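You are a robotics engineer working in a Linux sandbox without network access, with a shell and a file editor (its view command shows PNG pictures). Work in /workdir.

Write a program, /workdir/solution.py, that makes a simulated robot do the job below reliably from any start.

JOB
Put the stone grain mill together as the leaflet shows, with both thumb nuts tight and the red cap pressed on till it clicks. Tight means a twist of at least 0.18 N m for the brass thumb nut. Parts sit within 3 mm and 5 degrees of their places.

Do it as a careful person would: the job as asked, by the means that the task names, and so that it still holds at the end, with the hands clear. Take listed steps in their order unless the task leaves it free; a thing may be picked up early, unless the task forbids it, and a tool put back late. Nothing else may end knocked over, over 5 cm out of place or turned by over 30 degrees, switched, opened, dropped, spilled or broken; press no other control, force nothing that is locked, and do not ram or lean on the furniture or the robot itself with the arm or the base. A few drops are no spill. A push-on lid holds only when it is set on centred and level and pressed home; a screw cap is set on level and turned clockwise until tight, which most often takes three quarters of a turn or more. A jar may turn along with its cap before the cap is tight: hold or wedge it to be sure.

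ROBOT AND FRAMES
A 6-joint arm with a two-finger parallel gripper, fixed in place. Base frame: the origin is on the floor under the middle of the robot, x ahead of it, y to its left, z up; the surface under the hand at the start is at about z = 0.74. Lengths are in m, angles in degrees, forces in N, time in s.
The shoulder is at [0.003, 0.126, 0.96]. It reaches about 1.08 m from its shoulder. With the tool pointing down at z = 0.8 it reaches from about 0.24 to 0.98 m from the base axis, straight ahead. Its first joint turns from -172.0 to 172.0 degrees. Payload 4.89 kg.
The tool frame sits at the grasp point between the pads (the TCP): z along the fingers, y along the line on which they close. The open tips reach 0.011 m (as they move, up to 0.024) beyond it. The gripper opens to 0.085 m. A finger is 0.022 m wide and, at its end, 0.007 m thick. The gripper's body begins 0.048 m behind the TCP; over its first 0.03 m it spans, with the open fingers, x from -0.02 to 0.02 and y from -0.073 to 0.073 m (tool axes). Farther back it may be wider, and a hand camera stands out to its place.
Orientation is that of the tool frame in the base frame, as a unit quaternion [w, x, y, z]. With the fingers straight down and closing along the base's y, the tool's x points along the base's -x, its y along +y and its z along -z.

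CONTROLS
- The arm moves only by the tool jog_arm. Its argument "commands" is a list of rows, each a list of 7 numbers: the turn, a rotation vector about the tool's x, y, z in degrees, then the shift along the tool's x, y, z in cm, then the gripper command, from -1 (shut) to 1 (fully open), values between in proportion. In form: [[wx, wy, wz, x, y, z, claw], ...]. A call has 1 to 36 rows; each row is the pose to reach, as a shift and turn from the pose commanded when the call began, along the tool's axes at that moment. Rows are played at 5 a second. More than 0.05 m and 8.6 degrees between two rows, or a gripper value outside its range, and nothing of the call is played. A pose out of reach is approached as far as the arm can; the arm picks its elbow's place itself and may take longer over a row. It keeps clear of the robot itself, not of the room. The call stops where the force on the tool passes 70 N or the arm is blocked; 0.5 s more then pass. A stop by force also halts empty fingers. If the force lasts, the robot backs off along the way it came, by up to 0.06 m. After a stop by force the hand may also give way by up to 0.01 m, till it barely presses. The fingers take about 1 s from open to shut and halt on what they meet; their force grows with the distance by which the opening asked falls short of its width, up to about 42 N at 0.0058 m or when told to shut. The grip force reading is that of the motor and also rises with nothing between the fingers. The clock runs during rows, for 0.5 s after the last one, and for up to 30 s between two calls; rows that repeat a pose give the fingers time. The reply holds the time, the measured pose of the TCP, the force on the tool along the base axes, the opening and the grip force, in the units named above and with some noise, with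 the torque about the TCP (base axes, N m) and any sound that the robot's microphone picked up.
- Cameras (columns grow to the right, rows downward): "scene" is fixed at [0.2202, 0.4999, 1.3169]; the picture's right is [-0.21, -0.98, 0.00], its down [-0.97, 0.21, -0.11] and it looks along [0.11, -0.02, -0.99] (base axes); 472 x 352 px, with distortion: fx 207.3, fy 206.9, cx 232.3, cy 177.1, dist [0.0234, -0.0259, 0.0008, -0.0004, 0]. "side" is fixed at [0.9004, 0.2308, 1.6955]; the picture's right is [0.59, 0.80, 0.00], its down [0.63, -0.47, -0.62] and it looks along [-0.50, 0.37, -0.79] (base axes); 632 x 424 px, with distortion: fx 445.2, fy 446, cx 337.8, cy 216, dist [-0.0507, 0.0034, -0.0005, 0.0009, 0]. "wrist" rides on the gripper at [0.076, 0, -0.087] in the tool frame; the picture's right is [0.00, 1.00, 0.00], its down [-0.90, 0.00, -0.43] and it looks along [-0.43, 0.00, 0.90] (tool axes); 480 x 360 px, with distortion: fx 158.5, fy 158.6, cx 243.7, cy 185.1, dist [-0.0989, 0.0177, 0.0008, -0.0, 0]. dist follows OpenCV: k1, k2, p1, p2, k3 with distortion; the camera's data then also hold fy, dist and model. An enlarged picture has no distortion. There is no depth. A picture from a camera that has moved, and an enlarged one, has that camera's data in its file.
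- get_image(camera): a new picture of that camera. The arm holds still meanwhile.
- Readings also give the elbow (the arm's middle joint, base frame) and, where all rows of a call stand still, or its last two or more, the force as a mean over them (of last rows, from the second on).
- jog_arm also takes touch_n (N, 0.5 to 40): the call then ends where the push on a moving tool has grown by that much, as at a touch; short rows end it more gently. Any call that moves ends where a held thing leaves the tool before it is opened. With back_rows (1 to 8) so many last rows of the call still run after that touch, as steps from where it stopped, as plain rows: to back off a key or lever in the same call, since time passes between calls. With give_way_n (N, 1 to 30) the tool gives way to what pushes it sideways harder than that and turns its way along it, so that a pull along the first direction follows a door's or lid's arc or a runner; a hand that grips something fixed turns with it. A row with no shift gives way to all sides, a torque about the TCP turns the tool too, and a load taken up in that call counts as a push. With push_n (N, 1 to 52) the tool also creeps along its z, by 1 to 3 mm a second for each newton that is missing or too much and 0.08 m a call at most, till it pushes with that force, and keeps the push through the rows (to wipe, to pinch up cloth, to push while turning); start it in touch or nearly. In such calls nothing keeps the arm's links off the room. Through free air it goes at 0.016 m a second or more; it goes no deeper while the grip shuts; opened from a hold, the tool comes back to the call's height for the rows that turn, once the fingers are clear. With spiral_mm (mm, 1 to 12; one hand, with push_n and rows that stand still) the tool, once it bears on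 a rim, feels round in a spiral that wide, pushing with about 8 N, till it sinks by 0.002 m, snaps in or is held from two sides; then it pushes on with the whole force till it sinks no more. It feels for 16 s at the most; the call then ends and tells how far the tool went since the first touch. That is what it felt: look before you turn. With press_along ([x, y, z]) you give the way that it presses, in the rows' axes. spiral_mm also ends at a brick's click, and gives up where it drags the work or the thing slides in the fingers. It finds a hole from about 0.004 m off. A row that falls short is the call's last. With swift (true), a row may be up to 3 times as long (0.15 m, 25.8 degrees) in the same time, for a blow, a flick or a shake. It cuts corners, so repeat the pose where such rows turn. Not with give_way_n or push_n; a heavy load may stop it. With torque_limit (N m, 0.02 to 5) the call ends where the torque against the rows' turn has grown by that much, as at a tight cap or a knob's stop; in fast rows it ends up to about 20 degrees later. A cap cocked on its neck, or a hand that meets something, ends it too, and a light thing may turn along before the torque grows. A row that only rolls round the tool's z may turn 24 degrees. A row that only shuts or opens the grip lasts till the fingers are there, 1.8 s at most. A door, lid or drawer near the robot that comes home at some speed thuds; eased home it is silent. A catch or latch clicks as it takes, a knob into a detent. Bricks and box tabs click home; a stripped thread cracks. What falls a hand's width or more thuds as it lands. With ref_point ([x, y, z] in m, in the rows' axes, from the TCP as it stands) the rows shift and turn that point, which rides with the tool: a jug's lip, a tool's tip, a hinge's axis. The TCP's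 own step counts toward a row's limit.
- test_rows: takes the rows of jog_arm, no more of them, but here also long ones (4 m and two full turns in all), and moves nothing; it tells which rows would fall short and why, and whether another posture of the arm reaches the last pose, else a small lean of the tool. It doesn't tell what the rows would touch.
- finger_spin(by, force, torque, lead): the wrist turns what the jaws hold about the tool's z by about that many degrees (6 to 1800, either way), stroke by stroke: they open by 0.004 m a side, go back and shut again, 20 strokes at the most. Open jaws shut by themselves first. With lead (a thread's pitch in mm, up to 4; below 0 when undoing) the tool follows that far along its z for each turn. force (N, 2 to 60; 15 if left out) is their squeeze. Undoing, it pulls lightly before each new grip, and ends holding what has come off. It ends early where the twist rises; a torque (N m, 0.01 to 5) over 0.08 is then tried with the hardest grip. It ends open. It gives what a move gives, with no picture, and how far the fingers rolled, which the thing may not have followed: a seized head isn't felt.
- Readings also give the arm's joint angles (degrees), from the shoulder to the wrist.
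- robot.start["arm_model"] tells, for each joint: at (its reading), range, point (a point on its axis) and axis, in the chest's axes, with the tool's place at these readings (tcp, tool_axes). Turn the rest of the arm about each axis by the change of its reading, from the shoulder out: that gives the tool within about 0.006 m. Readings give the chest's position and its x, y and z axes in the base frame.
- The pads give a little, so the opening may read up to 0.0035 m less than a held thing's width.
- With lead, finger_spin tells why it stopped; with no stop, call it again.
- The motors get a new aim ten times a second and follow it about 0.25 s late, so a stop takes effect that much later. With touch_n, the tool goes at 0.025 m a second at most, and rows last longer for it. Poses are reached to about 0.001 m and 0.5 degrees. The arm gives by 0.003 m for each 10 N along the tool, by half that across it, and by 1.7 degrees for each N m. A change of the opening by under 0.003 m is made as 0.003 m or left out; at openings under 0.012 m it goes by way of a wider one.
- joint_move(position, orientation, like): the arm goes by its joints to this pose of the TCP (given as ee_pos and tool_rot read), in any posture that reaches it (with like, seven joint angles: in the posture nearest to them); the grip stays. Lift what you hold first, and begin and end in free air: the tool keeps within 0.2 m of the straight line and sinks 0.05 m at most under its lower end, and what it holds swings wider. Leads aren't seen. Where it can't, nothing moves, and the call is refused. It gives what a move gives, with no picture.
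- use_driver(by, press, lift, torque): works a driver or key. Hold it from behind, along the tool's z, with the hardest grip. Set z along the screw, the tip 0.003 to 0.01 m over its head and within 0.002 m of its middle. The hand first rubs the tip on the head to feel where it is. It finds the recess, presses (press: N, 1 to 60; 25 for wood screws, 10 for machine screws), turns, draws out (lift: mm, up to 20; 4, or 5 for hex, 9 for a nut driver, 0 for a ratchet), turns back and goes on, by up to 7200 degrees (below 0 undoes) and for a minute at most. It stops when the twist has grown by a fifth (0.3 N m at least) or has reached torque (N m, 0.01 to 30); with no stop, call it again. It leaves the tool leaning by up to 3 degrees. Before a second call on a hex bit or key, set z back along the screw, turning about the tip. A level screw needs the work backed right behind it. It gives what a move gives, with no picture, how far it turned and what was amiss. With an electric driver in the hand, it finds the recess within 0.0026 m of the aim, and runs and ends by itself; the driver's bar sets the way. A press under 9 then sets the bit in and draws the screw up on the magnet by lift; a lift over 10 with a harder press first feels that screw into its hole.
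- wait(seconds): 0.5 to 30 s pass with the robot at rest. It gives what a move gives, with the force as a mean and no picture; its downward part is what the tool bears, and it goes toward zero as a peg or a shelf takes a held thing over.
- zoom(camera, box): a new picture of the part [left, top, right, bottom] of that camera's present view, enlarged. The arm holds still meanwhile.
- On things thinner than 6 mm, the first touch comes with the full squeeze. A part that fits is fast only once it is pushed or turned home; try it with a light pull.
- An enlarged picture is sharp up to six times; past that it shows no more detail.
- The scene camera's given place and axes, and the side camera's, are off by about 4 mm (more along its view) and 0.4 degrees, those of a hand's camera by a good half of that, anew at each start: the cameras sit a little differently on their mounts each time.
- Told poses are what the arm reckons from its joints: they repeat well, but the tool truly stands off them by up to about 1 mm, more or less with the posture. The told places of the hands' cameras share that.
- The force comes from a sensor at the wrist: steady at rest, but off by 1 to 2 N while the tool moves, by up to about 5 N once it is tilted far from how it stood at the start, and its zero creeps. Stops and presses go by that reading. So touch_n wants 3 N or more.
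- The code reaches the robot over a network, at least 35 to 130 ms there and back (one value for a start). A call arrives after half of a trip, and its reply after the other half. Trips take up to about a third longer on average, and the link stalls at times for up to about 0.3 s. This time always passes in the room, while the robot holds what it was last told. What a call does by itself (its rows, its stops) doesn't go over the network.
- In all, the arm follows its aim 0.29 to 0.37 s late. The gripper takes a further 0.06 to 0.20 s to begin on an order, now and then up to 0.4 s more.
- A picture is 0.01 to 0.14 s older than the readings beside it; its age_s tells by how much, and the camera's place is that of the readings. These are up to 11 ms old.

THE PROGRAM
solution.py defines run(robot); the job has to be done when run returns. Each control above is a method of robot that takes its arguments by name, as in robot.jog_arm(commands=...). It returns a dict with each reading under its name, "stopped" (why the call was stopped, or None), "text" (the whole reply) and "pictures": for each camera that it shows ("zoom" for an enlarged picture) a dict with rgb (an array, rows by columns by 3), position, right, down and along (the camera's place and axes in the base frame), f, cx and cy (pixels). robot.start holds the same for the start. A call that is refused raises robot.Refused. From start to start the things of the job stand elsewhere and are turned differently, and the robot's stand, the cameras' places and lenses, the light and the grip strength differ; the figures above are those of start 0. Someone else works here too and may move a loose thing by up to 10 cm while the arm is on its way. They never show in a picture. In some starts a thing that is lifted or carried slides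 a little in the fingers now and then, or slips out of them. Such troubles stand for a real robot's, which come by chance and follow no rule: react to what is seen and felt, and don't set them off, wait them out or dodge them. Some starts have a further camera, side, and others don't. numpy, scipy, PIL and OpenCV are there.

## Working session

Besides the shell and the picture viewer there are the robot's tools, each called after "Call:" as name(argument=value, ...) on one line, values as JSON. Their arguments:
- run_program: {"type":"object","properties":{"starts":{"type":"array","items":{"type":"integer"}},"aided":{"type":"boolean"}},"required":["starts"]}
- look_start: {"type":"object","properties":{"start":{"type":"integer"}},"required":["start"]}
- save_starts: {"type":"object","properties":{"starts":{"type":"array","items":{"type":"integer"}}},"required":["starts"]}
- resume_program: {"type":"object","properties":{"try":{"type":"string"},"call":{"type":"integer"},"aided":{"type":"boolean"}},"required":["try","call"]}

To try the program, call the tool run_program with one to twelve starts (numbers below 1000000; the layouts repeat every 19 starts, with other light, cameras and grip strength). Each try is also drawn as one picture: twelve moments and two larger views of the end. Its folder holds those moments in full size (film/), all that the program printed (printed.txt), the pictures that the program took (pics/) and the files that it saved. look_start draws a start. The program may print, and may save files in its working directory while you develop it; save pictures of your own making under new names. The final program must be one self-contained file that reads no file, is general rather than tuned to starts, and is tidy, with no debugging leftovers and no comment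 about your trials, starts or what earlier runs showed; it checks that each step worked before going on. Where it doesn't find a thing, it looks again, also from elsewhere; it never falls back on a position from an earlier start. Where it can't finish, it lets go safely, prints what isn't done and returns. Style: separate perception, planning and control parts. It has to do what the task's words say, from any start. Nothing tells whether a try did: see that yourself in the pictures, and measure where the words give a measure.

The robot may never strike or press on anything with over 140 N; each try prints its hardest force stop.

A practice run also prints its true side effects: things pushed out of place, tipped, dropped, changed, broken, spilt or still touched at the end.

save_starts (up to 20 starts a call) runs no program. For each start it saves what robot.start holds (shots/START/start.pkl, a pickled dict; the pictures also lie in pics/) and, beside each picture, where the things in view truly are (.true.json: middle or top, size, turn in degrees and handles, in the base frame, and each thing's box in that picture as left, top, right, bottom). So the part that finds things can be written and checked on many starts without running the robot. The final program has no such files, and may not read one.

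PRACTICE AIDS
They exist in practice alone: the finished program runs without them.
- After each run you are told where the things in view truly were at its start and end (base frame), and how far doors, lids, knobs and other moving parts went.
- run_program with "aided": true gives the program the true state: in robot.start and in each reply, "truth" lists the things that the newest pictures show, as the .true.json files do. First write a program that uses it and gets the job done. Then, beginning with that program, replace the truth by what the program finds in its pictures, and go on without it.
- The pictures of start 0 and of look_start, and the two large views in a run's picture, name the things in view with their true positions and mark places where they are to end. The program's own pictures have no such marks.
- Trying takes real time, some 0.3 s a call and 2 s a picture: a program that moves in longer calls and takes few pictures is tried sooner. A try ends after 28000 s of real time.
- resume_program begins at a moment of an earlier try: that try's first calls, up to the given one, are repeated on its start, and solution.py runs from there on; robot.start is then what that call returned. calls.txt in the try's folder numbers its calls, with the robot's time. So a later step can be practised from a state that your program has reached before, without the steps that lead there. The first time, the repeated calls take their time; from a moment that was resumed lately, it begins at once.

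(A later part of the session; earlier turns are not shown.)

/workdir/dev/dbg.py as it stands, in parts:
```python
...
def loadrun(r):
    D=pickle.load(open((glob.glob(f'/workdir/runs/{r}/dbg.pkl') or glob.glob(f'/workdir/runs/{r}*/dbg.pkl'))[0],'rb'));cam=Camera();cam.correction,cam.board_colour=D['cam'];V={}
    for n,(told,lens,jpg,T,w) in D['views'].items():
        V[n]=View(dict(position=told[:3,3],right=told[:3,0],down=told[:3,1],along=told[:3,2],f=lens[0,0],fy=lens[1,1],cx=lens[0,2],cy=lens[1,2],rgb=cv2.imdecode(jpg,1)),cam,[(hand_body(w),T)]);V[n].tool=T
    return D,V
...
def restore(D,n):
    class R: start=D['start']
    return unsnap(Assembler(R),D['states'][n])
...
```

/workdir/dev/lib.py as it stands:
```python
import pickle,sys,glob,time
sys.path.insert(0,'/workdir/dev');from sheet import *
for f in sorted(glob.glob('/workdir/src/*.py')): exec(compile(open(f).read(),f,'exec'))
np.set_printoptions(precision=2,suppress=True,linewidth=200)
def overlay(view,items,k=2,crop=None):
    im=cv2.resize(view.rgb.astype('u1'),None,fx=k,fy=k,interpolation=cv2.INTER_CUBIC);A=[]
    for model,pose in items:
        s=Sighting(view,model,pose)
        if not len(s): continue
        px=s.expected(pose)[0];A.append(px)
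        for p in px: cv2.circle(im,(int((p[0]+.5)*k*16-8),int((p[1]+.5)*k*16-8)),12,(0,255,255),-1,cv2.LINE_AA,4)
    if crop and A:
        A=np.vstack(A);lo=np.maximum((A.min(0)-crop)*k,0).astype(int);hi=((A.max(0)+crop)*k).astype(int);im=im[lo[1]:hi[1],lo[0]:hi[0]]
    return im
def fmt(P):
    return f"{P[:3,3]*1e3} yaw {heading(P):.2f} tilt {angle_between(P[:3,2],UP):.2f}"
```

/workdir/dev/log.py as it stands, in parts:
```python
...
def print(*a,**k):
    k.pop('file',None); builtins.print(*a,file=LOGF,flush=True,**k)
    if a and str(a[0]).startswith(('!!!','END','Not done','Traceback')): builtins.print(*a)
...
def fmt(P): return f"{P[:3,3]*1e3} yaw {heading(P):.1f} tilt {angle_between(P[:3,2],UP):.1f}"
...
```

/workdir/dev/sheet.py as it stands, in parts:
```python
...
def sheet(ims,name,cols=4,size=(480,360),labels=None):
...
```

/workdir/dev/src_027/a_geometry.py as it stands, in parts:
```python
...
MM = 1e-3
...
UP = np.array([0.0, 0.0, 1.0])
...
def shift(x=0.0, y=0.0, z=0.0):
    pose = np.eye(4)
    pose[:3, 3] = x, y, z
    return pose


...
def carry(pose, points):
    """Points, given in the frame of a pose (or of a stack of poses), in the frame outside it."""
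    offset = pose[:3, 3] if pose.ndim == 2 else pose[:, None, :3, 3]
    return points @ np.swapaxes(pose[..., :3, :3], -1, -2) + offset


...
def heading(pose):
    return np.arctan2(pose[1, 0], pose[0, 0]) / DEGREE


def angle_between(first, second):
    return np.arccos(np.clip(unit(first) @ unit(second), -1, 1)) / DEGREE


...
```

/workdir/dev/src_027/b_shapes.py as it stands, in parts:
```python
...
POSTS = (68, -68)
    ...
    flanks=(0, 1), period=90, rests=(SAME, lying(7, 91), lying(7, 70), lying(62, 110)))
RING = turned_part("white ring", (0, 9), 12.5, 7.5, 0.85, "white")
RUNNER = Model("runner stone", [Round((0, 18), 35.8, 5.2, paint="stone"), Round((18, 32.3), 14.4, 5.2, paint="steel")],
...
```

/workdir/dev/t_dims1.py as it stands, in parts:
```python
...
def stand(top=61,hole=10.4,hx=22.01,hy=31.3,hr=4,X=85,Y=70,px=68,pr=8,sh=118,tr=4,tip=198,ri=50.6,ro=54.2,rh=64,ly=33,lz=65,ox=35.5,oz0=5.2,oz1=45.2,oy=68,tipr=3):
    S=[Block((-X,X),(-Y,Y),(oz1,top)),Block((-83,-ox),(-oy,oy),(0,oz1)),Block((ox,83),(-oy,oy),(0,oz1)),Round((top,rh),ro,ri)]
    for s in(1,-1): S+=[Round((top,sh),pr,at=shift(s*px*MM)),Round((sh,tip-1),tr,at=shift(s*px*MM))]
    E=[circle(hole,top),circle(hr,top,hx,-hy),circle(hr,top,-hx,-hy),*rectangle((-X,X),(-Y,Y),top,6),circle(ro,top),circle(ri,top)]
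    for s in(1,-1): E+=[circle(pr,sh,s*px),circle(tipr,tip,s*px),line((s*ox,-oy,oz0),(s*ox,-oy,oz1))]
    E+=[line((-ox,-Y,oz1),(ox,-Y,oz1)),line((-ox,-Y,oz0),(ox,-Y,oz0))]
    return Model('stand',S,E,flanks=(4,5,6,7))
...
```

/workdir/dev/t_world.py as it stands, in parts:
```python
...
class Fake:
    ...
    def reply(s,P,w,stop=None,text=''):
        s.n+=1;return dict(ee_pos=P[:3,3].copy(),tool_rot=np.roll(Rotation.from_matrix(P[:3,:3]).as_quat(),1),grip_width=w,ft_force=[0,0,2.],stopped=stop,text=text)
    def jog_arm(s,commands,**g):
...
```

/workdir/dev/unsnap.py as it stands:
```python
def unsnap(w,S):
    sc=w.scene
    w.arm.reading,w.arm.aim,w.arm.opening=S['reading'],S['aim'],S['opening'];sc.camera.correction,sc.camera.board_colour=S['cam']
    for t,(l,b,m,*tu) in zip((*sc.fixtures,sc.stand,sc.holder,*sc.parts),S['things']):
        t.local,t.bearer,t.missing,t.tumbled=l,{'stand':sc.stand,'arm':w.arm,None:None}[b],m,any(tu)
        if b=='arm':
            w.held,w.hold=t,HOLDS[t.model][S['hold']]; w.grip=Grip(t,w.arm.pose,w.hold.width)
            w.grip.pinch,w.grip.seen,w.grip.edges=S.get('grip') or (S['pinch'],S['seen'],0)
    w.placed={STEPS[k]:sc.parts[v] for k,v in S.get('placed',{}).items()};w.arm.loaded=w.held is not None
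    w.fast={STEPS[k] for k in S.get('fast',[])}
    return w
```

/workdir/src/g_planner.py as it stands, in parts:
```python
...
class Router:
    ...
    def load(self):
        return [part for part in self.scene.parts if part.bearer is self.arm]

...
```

View /workdir/m1.png

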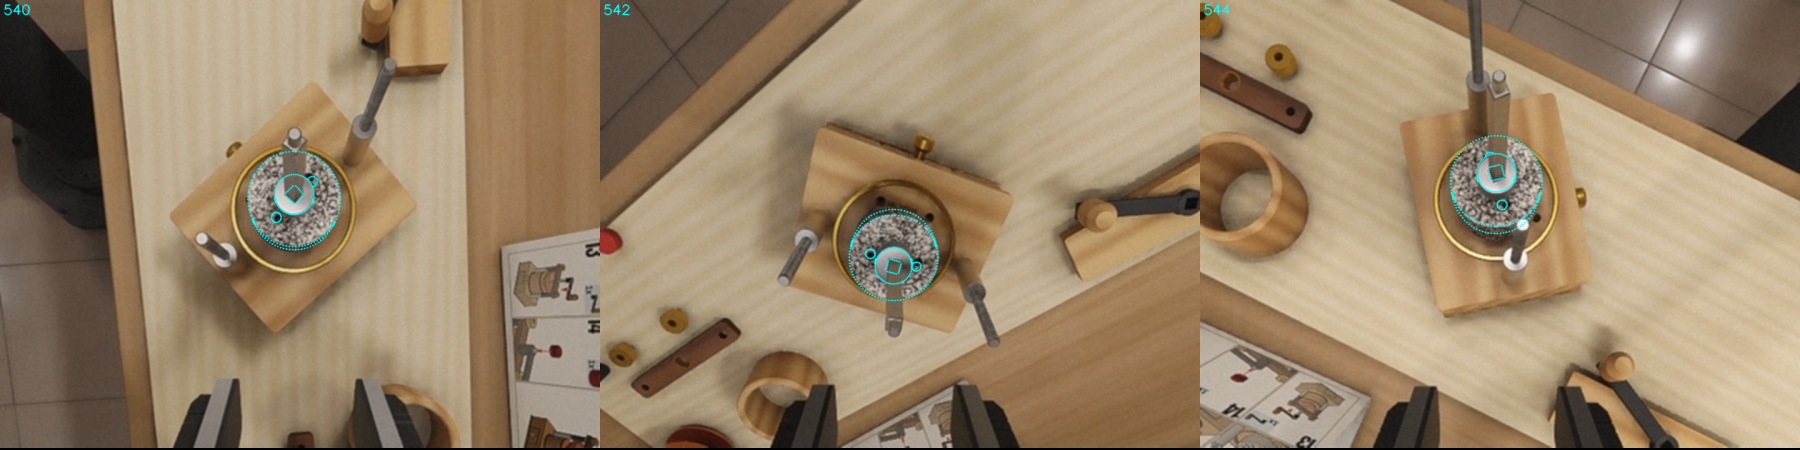

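```bash
cd /workdir; grep -n "" runs/028_start95/log.txt | sed -n '/do \[.bronze bush/,/do \[.bed/p' | cut -c1-200 | awk 'NR<32 || NR>62' | head -90
```

```text
126:do ['bronze bush'] #311 t=658
127:    see stand #318 e0.74 p0.77 s0.69 d[-0.35 -0.33  0.7  -0.04 -0.01  0.09]
128:pick ['bronze bush'] #318 t=670
129:    see bronze bush #323 e0.70 p0.56 s0.87 d[-0.34  0.42 -0.4   0.02 -0.09 -4.03]
130:    review stand e0.77 p0.79 s0.40
131:    see bronze bush #331 e0.67 p0.34 s0.85 d[ 0.07  0.01 -0.55 -0.15 -0.16 -0.12]
132:    in hand  d [ 0.3   0.05  0.07 -0.02  0.02  0.  ] true-believed [-0.12  0.1   0.02] tilt 0/0.2
133:  held bronze bush hold 0 w 27.6 lean 0 F [ 0.07  0.45 -0.86]
134:place ['bronze bush'] #332 t=694
135:    review stand e0.65 p0.77 s0.62
136:    see bronze bush #336 e0.68 p0.40 s0.82 d[ 0.13 -0.02 -0.28  0.06  0.17  0.  ]
137:    see bronze bush #336 e0.68 p0.40 s0.83 d[-0.08 -0.01 -0.01  0.13  0.32  0.02]
138:    in hand  d [ 0.01 -0.03  0.04 -0.04  0.13 -0.  ] true-believed [-0.66 -0.13  0.09] tilt 0/0.3
139:  trim err [ 0.02 -0.45 -0.17] [ 0.33  0.14 -0.03]
140:    #339 jog_ar [5] touch at[-0.25 -0.09 55.13] F=[-0.4  0.6 -1.2] T=[ 0.09  0.   -0.01] w=27.3 
141:    see bronze bush #340 e0.68 p0.34 s0.77 d[ 0.45 -0.1  -0.59 -0.46  0.88 -0.11]
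142:    see bronze bush #340 e0.68 p0.34 s0.77 d[ 0.09 -0.08  0.   -0.41  0.69 -0.05]
143:    in hand  d [-0.18 -0.04  0.03  0.48  0.74  0.04] true-believed [-0.65  0.39 -0.24] tilt 1/1.1
144:    #342 jog_ar [5] touch at[-0.39 -0.43 55.51] F=[-0.5  0.5  0.2] T=[-0.03 -0.03 -0.01] w=27.3 
145:    #344 jog_ar [5] touch at[-0.4   0.4  55.41] F=[-0.3  0.3  0.2] T=[0.04 0.01 0.01] w=27.3 
146:    #346 jog_ar [5] touch at[-0.37 -0.33 55.41] F=[-1.   0.6  0.7] T=[ 0.02 -0.03 -0.01] w=27.3 
147:    #348 jog_ar [5] touch at[-0.38 -0.06 55.31] F=[-0.1  0.3  0.9] T=[-0.02  0.    0.  ] w=27.3 
148:    #350 jog_ar [5] touch at[-0.62  0.58 55.41] F=[-0.2  0.7 -0.1] T=[-0.05 -0.01  0.  ] w=27.3 
149:    #352 jog_ar [5] touch at[-0.63 -0.17 55.31] F=[-3.2  1.1  1.8] T=[0.05 0.04 0.  ] w=27.3 
150:    #354 jog_ar [5] touch at[-0.96  0.11 55.41] F=[0.  0.2 0.7] T=[ 0.01 -0.03  0.01] w=27.3 
151:    #356 jog_ar [5] touch at[ 0.17  0.23 55.51] F=[0.5 0.5 0.8] T=[-0.09  0.    0.  ] w=27.3 
152:    #358 jog_ar [5] touch at[-0.73 -0.09 55.41] F=[-0.4  0.8  0.5] T=[-0.09 -0.01  0.  ] w=27.3 
153:    #360 jog_ar [5] touch at[-0.83  0.36 55.21] F=[-0.4  1.3  0.6] T=[-0.04  0.04  0.  ] w=27.3 
154:    #362 jog_ar [5] touch at[-0.45 -0.39 55.31] F=[-0.5 -0.2  0.6] T=[ 0.   -0.05  0.  ] w=27.3 
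155:    #364 jog_ar [5] touch at[ 0.06 -0.32 55.51] F=[0.6 0.5 0.1] T=[-0.06  0.04  0.01] w=27.3 
156:    #366 jog_ar [5] touch at[-0.88  0.31 55.31] F=[-0.1  0.6  0.3] T=[-0.04  0.03  0.  ] w=27.3 
188:    #413 jog_ar [5] touch at[ 0.37 -0.46 55.99] F=[-0.1  0.5  0.4] T=[-0.06  0.    0.02] w=27.3 
189:    #415 jog_ar [5] touch at[-0.66 -0.7  55.68] F=[-2.9  0.   1.4] T=[-0.01  0.09  0.  ] w=27.3 
190:    #417 jog_ar [5] touch at[-0.49  0.13 55.89] F=[-0.6  2.5 -0.1] T=[0.13 0.05 0.03] w=27.3 
191:    #419 jog_ar [5] touch at[-0.51 -0.4  55.99] F=[-0.6  1.   0.9] T=[-0.04  0.09  0.  ] w=27.3 
192:    #421 jog_ar [5] touch at[ 0.22 -0.28 55.98] F=[0.5 0.3 0.3] T=[-0.04  0.02  0.01] w=27.3 
193:    #423 jog_ar [5] touch at[-0.52 -0.75 55.78] F=[-0.3  0.7  0.4] T=[-0.11 -0.04  0.  ] w=27.3 
194:    #425 jog_ar [5] touch at[-0.54 -0.57 55.89] F=[-2.8  0.8  0.9] T=[-0.01  0.08  0.01] w=27.3 
195:    #427 jog_ar [5] touch at[-1.1  -0.46 55.78] F=[-2.2  3.4  0.2] T=[0.05 0.09 0.02] w=27.3 
196:    #429 jog_ar [5] touch at[-1.27 -0.67 56.39] F=[-2.5  3.  -0.1] T=[0.12 0.09 0.  ] w=27.3 
197:    #431 jog_ar [5] touch at[-1.29 -0.33 55.98] F=[-0.8  3.9 -0.3] T=[-0.02  0.02  0.02] w=27.3 
198:    #433 jog_ar [5] touch at[-0.8  -0.75 55.99] F=[-0.2  0.4  0.1] T=[-0.08  0.01  0.01] w=27.3 
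199:    #435 jog_ar [5] touch at[-0.27  0.11 55.79] F=[ 1.  -1.  -0.1] T=[0.03 0.04 0.01] w=27.3 
200:    #437 jog_ar [5] touch at[ 0.04 -0.24 55.78] F=[ 2.7 -3.3  0.5] T=[-0.09 -0.08  0.  ] w=27.3 
201:!!! SETBACK the bronze bush doesn't go down to its place #437
202:do ['bronze bush'] #438 t=844
203:put_away [] #438 t=844
204:set_down [] #438 t=844
205:    review stand e0.80 p0.76 s0.33
206:    see bronze bush #442 e0.71 p0.45 s0.82 d[ 0.34 -0.02 -0.4   0.06  0.03 -0.01]
207:    see bronze bush #442 e0.71 p0.45 s0.83 d[ 0.05 -0.   -0.    0.12  0.09  0.02]
208:    in hand  d [-0.07 -0.02  0.02 -0.02  0.08 -0.  ] true-believed [-0.02 -0.17 -0.21] tilt 0/0.3
209:  trim err [-0.47  0.28 -0.16] [ 0.08 -0.58 -0.31]
210:    #447 jog_ar [5] touch at[155.27  97.99  -0.16] F=[-0.17 -0.45  4.86] T=[-0.09  0.01  0.02] w=27.3 
211:  LOWER bronze bush gap -0.2 in stand [155.27  97.99  -0.16] yaw -66.3 tilt 0.5 F [-0.17 -0.45  4.86]
212:    see stand #457 e0.74 p0.80 s0.69 d[-0.86  0.3   0.81 -0.03 -0.02  0.03]
213:pick ['bronze bush'] #457 t=883
214:    see bronze bush #462 e0.69 p0.52 s0.87 d[-0.2  -0.21  0.77 -0.07  0.52 -4.73]
215:    review stand e0.79 p0.79 s0.36
216:    see bronze bush #471 e0.68 p0.38 s0.83 d[ 0.55 -0.02 -1.16  0.1   0.22  0.05]
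217:    in hand  d [ 0.16 -0.02  0.09 -0.08  0.27 -0.01] true-believed [-0.94 -0.01  0.47] tilt 0/0.2
218:  held bronze bush hold 0 w 27.3 lean 0 F [-0.03  0.34 -1.09]
219:place ['bronze bush'] #472 t=908
220:    review stand e0.65 p0.74 s0.61
221:    see bronze bush #476 e0.68 p0.41 s0.83 d[ 0.5   0.01 -0.73  0.05  0.11  0.  ]
222:    see bronze bush #476 e0.68 p0.41 s0.83 d[-0.03  0.01  0.   -0.01  0.17 -0.  ]
223:    in hand  d [-0.13  0.01  0.09 -0.06 -0.09 -0.  ] true-believed [-0.46 -0.04  0.28] tilt 0/0.3
224:  trim err [-0.11  0.43  0.21] [ 0.22 -0.2   0.01]
225:    #480 jog_ar [5] touch at[ 0.37 -0.38 47.71] F=[-0.3  0.5  0.4] T=[-0.04 -0.07  0.  ] w=27.3 
226:  LOWER bronze bush gap -0.3 in stand [ 0.37 -0.38 47.71] yaw -60.0 tilt 0.3 F [-0.3  0.5  0.4]
227:inspect ['bronze bush'] #482 t=928
228:    see stand #487 e0.69 p0.78 s0.65 d[ 0.16 -0.17  0.92 -0.01 -0.03  0.06]
229:    see bronze bush #487 e0.63 p0.51 s0.80 d[ 0.53  0.09 -0.4   0.16 -0.45 -0.3 ]
230:  INSPECT bronze bush [ 0.42 -0.48 -0.4  -0.31 -0.36 -0.32]
231:  TRUE bronze bush [ 0.8 -0.6 61. ] foot 48 yaw -222.0 tilt 0 | stand [0.403, 0.542, 0.851] 127.0
232:do ['bed stone'] #487 t=932
```

```bash
cd /workdir; cat > /tmp/d2.py <<'E'
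import sys
exec(open('/workdir/dev/dbg.py').read())
D,V=loadrun('028_start95')
print(sorted(k for k in D['states'] if k!='end'))
w=restore(D,332); sc=w.scene; S=sc.stand.pose
for n in V:
    if 334<n<342 or 380<n<395 or 474<n<480: 
        T=inv(S)@V[n].tool; print(n,fmt(T),'posts in tool',[carry(inv(T),np.array([x,0,198])*MM)*1e3 for x in POSTS])
w=restore(D,482); T=inv(S)@w.arm.pose; print(fmt(T))
ns=[n for n in V if 338<n<400][:4]+[476]
sheet([overlay(V[n],[]) for n in ns],'/workdir/m1.png',cols=3,size=(600,450),labels=ns)
E
python3 /tmp/d2.py;  grep -n "" runs/028_start95/log.txt | sed -n '160,187p' | cut -c1-150
```

```text
[32, 51, 93, 115, 135, 142, 148, 168, 175, 214, 236, 250, 265, 277, 282, 295, 306, 311, 318, 332, 381, 386, 438, 457, 472, 482, 487, 495, 510, 519, 524, 530, 544, 554, 559, 565, 580, 590, 595, 601, 616, 628, 633, 639, 650, 661, 666, 672, 684, 695, 700, 706, 721, 734, 739, 745, 760, 771, 776, 782, 797, 805, 810, 816, 831, 838, 848, 861, 872, 877, 883, 898, 907, 920, 932, 945, 950, 956, 969, 972, 978, 1009, 1022, 1031, 1036, 1043, 1058, 1070]
335 [  0.47  -0.45 117.05] yaw 110.05 tilt 179.80 posts in tool [array([-22.45,  63.53, -81.08]), array([ 24.17, -64.23, -80.82])]
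336 [  0.47  -0.45 117.05] yaw 110.05 tilt 179.80 posts in tool [array([-22.45,  63.53, -81.08]), array([ 24.17, -64.23, -80.82])]
340 [ 0.11 -0.42 93.75] yaw 110.15 tilt 179.74 posts in tool [array([ -22.91,   63.42, -104.56]), array([  23.94,  -64.26, -103.95])]
383 [  8.17 -54.45 157.61] yaw 110.15 tilt 178.98 posts in tool [array([ 29.84,  75.19, -40.39]), array([ 76.68, -52.48, -42.01])]
385 [-15.85 -20.74 157.74] yaw 110.14 tilt 178.97 posts in tool [array([ -9.86,  86.41, -38.95]), array([ 36.97, -41.25, -41.26])]
386 [-15.85 -20.74 157.74] yaw 110.14 tilt 178.97 posts in tool [array([ -9.86,  86.41, -38.95]), array([ 36.97, -41.25, -41.26])]
388 [  0.23   0.23 116.75] yaw 110.15 tilt 178.98 posts in tool [array([-24.89,  64.08, -80.43]), array([ 21.94, -63.59, -82.05])]
389 [  0.23   0.23 116.75] yaw 110.15 tilt 178.98 posts in tool [array([-24.89,  64.08, -80.43]), array([ 21.94, -63.59, -82.05])]
394 [-0.27 -0.76 99.05] yaw 110.15 tilt 179.96 posts in tool [array([-22.73,  64.36, -98.97]), array([ 24.11, -63.32, -98.94])]
475 [ -0.57  -0.68 119.45] yaw 119.92 tilt 179.68 posts in tool [array([-34.03,  59.65, -78.46]), array([ 33.79, -58.23, -78.65])]
476 [ -0.57  -0.68 119.45] yaw 119.92 tilt 179.68 posts in tool [array([-34.03,  59.65, -78.46]), array([ 33.79, -58.23, -78.65])]
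[ -0.59   0.45 137.65] yaw 119.92 tilt 179.41
160:    #374 jog_ar [5] touch at[-1.04  0.32 55.02] F=[-0.3  1.1  1. ] T=[-0.05  0.   -0.01] w=27.3 
161:    #376 jog_ar [5] touch at[-0.34 -0.18 55.11] F=[-0.3  0.1  0.8] T=[-0.08 -0.01  0.01] w=27.3 
162:    #378 jog_ar [5] touch at[-0.07  0.29 55.21] F=[ 1.9 -1.5 -0.6] T=[-0.06 -0.08  0.  ] w=27.3 
163:    #380 jog_ar [5] touch at[ 0.12  0.   55.32] F=[ 2.9 -3.2 -0.2] T=[-0.18 -0.07  0.01] w=27.3 
164:!!! SETBACK the bronze bush doesn't go down to its place #380
165:do ['bronze bush'] #381 t=767
166:    see stand #386 e0.71 p0.80 s0.99 d[-0.17 -0.17 -0.03 -0.08 -0.06 -0.05]
167:place ['bronze bush'] #386 t=771
168:    review stand e0.64 p0.74 s0.61
169:    see bronze bush #389 e0.67 p0.42 s0.83 d[ 0.18  0.05 -0.25  0.52 -0.51  0.15]
170:    see bronze bush #389 e0.67 p0.42 s0.83 d[-0.01  0.03  0.    0.42 -0.46  0.05]
171:    in hand  d [ 0.04 -0.01  0.01 -0.47 -0.52 -0.04] true-believed [-0.22  0.57 -0.24] tilt 1/0.8
172:  trim err [ 0.28  0.01 -0.08] [-0.05  0.45 -0.08]
173:    #393 jog_ar [5] touch at[-0.3  -0.13 61.12] F=[ 0.1  0.3 -0.6] T=[-0.04  0.01  0.  ] w=27.3 
174:    see bronze bush #394 e0.69 p0.37 s0.83 d[ 0.25  0.02 -0.36  0.11  0.01  0.01]
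175:    see bronze bush #394 e0.69 p0.37 s0.82 d[ 0.08  0.   -0.01  0.03 -0.16  0.  ]
176:    in hand  d [-0.08  0.    0.04 -0.04 -0.16 -0.01] true-believed [-0.88 -0.13  0.01] tilt 0/0.2
177:    #396 jog_ar [5] touch at[-0.5  -0.42 56.09] F=[0.  0.6 0.9] T=[-0.06  0.    0.  ] w=27.3 
178:    see bronze bush #397 e0.68 p0.41 s0.77 d[ 0.07  0.03 -0.06 -0.04 -0.2  -0.01]
179:    see bronze bush #397 e0.68 p0.41 s0.77 d[ 0.03  0.05  0.01  0.02 -0.19 -0.  ]
180:    in hand  d [ 0.    0.05  0.   -0.08 -0.1  -0.  ] true-believed [ 0.04 -0.43  0.01] tilt 0/0.2
181:    #399 jog_ar [5] touch at[-0.63 -0.31 55.89] F=[-0.4  1.2  0.3] T=[-0.05  0.04 -0.01] w=27.3 
182:    #401 jog_ar [5] touch at[-0.36  0.33 55.89] F=[-0.2  0.7 -0.1] T=[0.02 0.   0.01] w=27.3 
183:    #403 jog_ar [5] touch at[-0.59 -0.3  55.89] F=[-3.4  0.5  1.8] T=[-0.05  0.07  0.01] w=27.3 
184:    #405 jog_ar [5] touch at[-0.82 -0.35 55.89] F=[-0.4  0.7  0.2] T=[-0.1   0.02  0.02] w=27.3 
185:    #407 jog_ar [5] touch at[-0.47 -0.38 55.99] F=[-0.4  0.3  0.2] T=[-0.04  0.07  0.  ] w=27.3 
186:    #409 jog_ar [5] touch at[-0.49 -0.62 55.89] F=[-3.7 -0.2  1.2] T=[-0.02  0.08  0.  ] w=27.3 
187:    #411 jog_ar [5] touch at[-0.65 -0.46 55.98] F=[-0.4  0.3  0.4] T=[-0.03 -0.07 -0.01] w=27.3 
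```

View /workdir/m1.png

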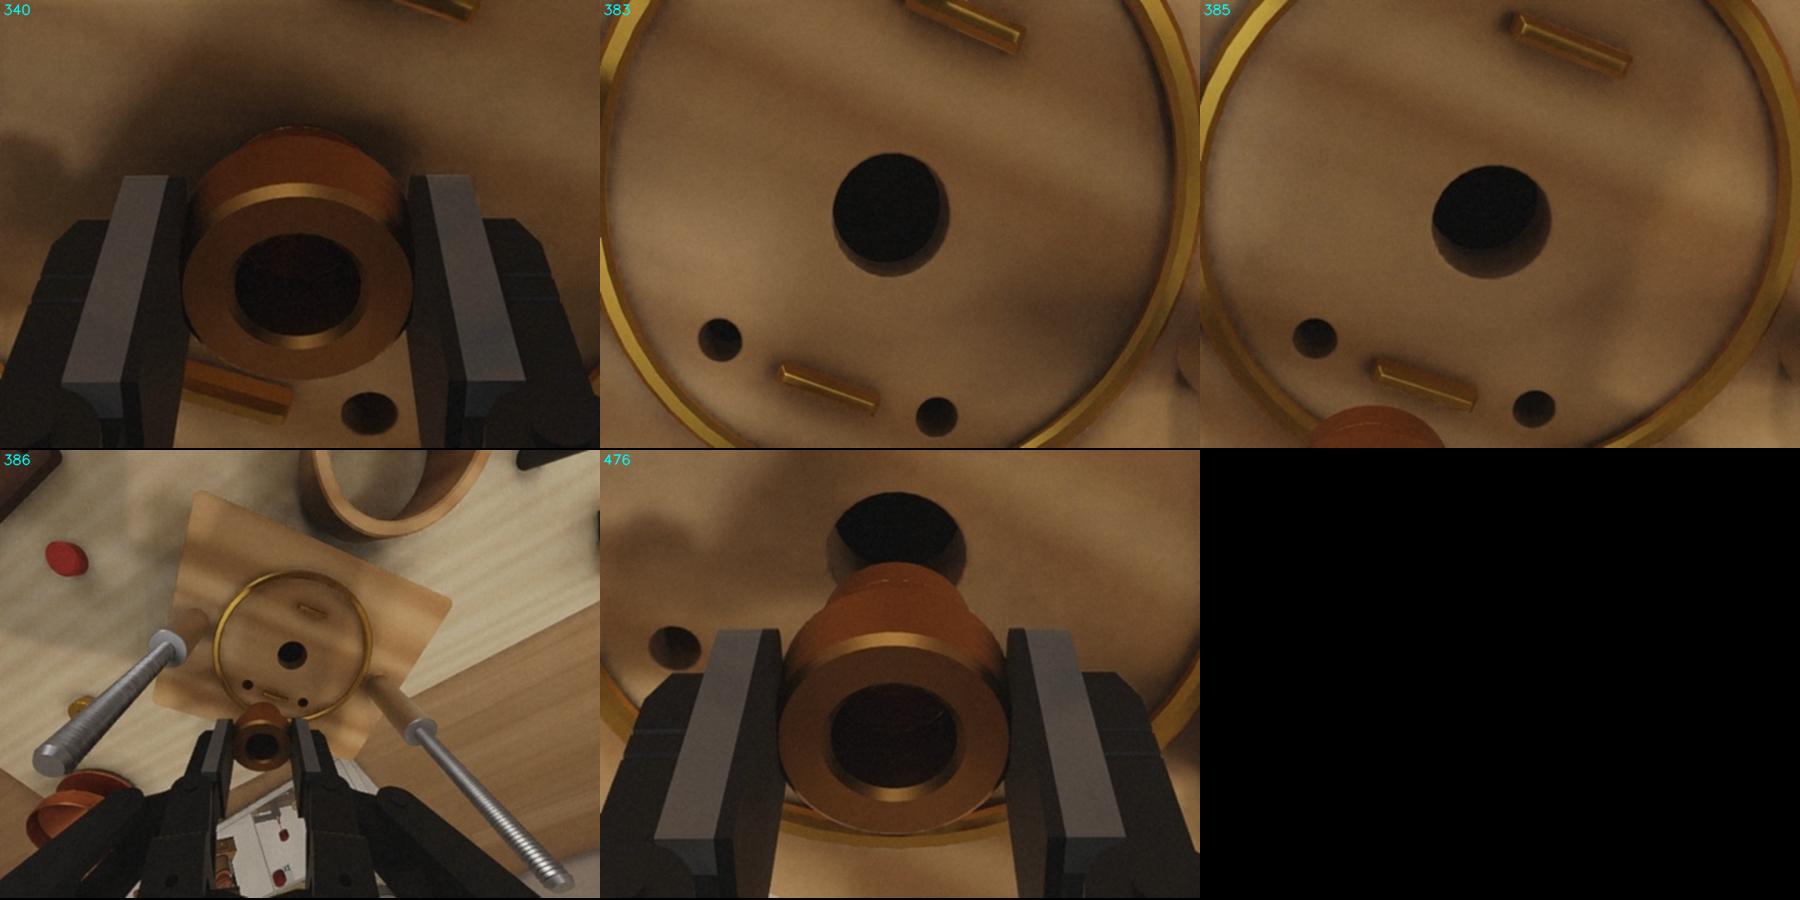

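```bash
cd /workdir; cat > /tmp/d3.py <<'E'
import sys,os
exec(open('/workdir/dev/dbg.py').read())
for f in sorted(glob.glob('/workdir/runs/02[2-8]*/dbg.pkl')):
    D=pickle.load(open(f,'rb')); log=open(f.replace('dbg.pkl','log.txt')).read()
    import re
    out=[]
    for nm,zz in (('bronze bush',48),('bed stone',62),('white ring',83.5)):
      for m in re.finditer(r"inspect \['%s'\] #(\d+)"%nm,log):
        n=int(m.group(1)); S=D['states'].get(n)
        if not S: continue
        st=S['things'][3][0]; r=S['reading']; T=shift(*r['ee_pos']); T[:3,:3]=Rotation.from_quat(np.roll(r['tool_rot'],-1)).as_matrix()
        T=inv(st)@T
        out.append(f"{nm[:5]} yaw {heading(T)%180:4.0f} lean {180-angle_between(T[:3,2],UP):3.0f}")
    print(f.split('/')[-2],out,len(re.findall("doesn't go down",log)))
E
python3 /tmp/d3.py
```

```text
Traceback (most recent call last):
  File "/tmp/d3.py", line 4, in <module>
    D=pickle.load(open(f,'rb')); log=open(f.replace('dbg.pkl','log.txt')).read()
                                     ~~~~^^^^^^^^^^^^^^^^^^^^^^^^^^^^^^^^
FileNotFoundError: [Errno 2] No such file or directory: '/workdir/runs/022_start1/log.txt'
```

```bash
cd /workdir; sed -i "s#log=open(f.replace('dbg.pkl','log.txt')).read()#g=f.replace('dbg.pkl','log.txt'); log=open(g if os.path.exists(g) else f.replace('dbg.pkl','printed.txt')).read()#" /tmp/d3.py; python3 /tmp/d3.py
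```

```text
022_start1 [] 0
022_start14 [] 0
022_start3 [] 0
022_start7 [] 0
023_start38 [] 1
023_start40 [] 0
023_start41 [] 0
023_start42 [] 1
023_start43 [] 1
023_start47 [] 9
023_start48 [] 0
023_start56 [] 0
024_start47 [] 0
025_start40 [] 0
026_start57 [] 0
026_start61 [] 0
026_start62 [] 0
026_start66 [] 0
026_start67 [] 0
026_start68 [] 0
026_start70 [] 0
026_start75 [] 0
027_start77 ['bronz yaw  110 lean   1', 'bed s yaw  125 lean   0', 'white yaw   80 lean  48'] 0
027_start78 ['bronz yaw  140 lean   1', 'bed s yaw   55 lean   8', 'white yaw   89 lean  49'] 0
027_start79 ['bronz yaw   60 lean   0', 'bed s yaw   55 lean   0', 'white yaw  100 lean  48'] 0
027_start82 ['bronz yaw   60 lean   1', 'bed s yaw  125 lean   0', 'white yaw   80 lean  48'] 0
027_start83 ['bronz yaw  121 lean   0', 'bed s yaw  125 lean   0', 'white yaw   90 lean  48'] 0
027_start84 ['bronz yaw   70 lean   1', 'bed s yaw   56 lean   0', 'white yaw   89 lean  48'] 0
027_start88 ['bronz yaw   60 lean   0', 'bed s yaw   55 lean   1', 'white yaw  100 lean  48'] 0
027_start89 ['bronz yaw  120 lean   1', 'bed s yaw  125 lean   1', 'white yaw   99 lean  48'] 0
027_start90 ['bronz yaw   60 lean   0', 'bed s yaw   55 lean   0', 'white yaw   91 lean  48'] 0
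027_start91 ['bronz yaw   50 lean   0', 'bed s yaw   55 lean   1', 'white yaw   91 lean  48'] 0
027_start92 ['bronz yaw   60 lean   0', 'bed s yaw   55 lean   0', 'white yaw  101 lean  48'] 0
027_start94 ['bronz yaw   60 lean   0', 'bed s yaw   55 lean   0', 'white yaw   91 lean  48'] 0
028_start100 ['bronz yaw  120 lean   0', 'bed s yaw  125 lean   0', 'white yaw   71 lean  48'] 2
028_start110 ['bronz yaw  110 lean   0', 'bed s yaw   56 lean   0', 'white yaw   71 lean  48'] 0
028_start111 ['bronz yaw  110 lean   0', 'bed s yaw   55 lean   0', 'white yaw   71 lean  48'] 0
028_start95 ['bronz yaw  120 lean   1', 'bed s yaw  124 lean   0', 'white yaw   71 lean  48'] 2
028_start97 ['bronz yaw  110 lean   0', 'bed s yaw  124 lean   1', 'white yaw   70 lean  48'] 0
028_start98 ['bronz yaw  120 lean   1', 'bed s yaw  125 lean   0', 'white yaw   89 lean  48'] 0
```

```bash
cd /workdir; for r in runs/026* runs/027* runs/028*; do echo -n "$r: "; sed -n "/place \['bronze bush/,/LOWER bronze/p" $r/log.txt | grep touch | head -6 | sed -E 's/.*at\[ *([-0-9.]+) +([-0-9.]+) +([-0-9.]+) *\].*/\3/' | tr '\n' ' '; echo; done
```

```text
runs/026_start57: 47.27 
runs/026_start61: 60.07 60.85 47.55 
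runs/026_start62: 
runs/026_start66: 54.75 54.76 54.96 54.86 54.56 
runs/026_start67: 
runs/026_start68: 47.71 
runs/026_start70: 47.25 
runs/026_start75: 60.78 61.62 47.82 
runs/027_start77: 55.14 55.34 55.24 55.04 54.95 55.34 
runs/027_start78: 47.56 
runs/027_start79: 
runs/027_start82: 47.7 
runs/027_start83: 47.87 
runs/027_start84: 
runs/027_start88: 
runs/027_start89: 
runs/027_start90: 47.87 
runs/027_start91: 55.78 55.88 55.97 55.97 55.87 47.98 
runs/027_start92: 47.84 
runs/027_start94: 
runs/028_start100: 59.55 60.34 54.94 55.05 54.85 54.95 
runs/028_start110: 46.82 
runs/028_start111: 47.43 
runs/028_start95: 55.13 55.51 55.41 55.41 55.31 55.41 
runs/028_start97: 
runs/028_start98: 
```

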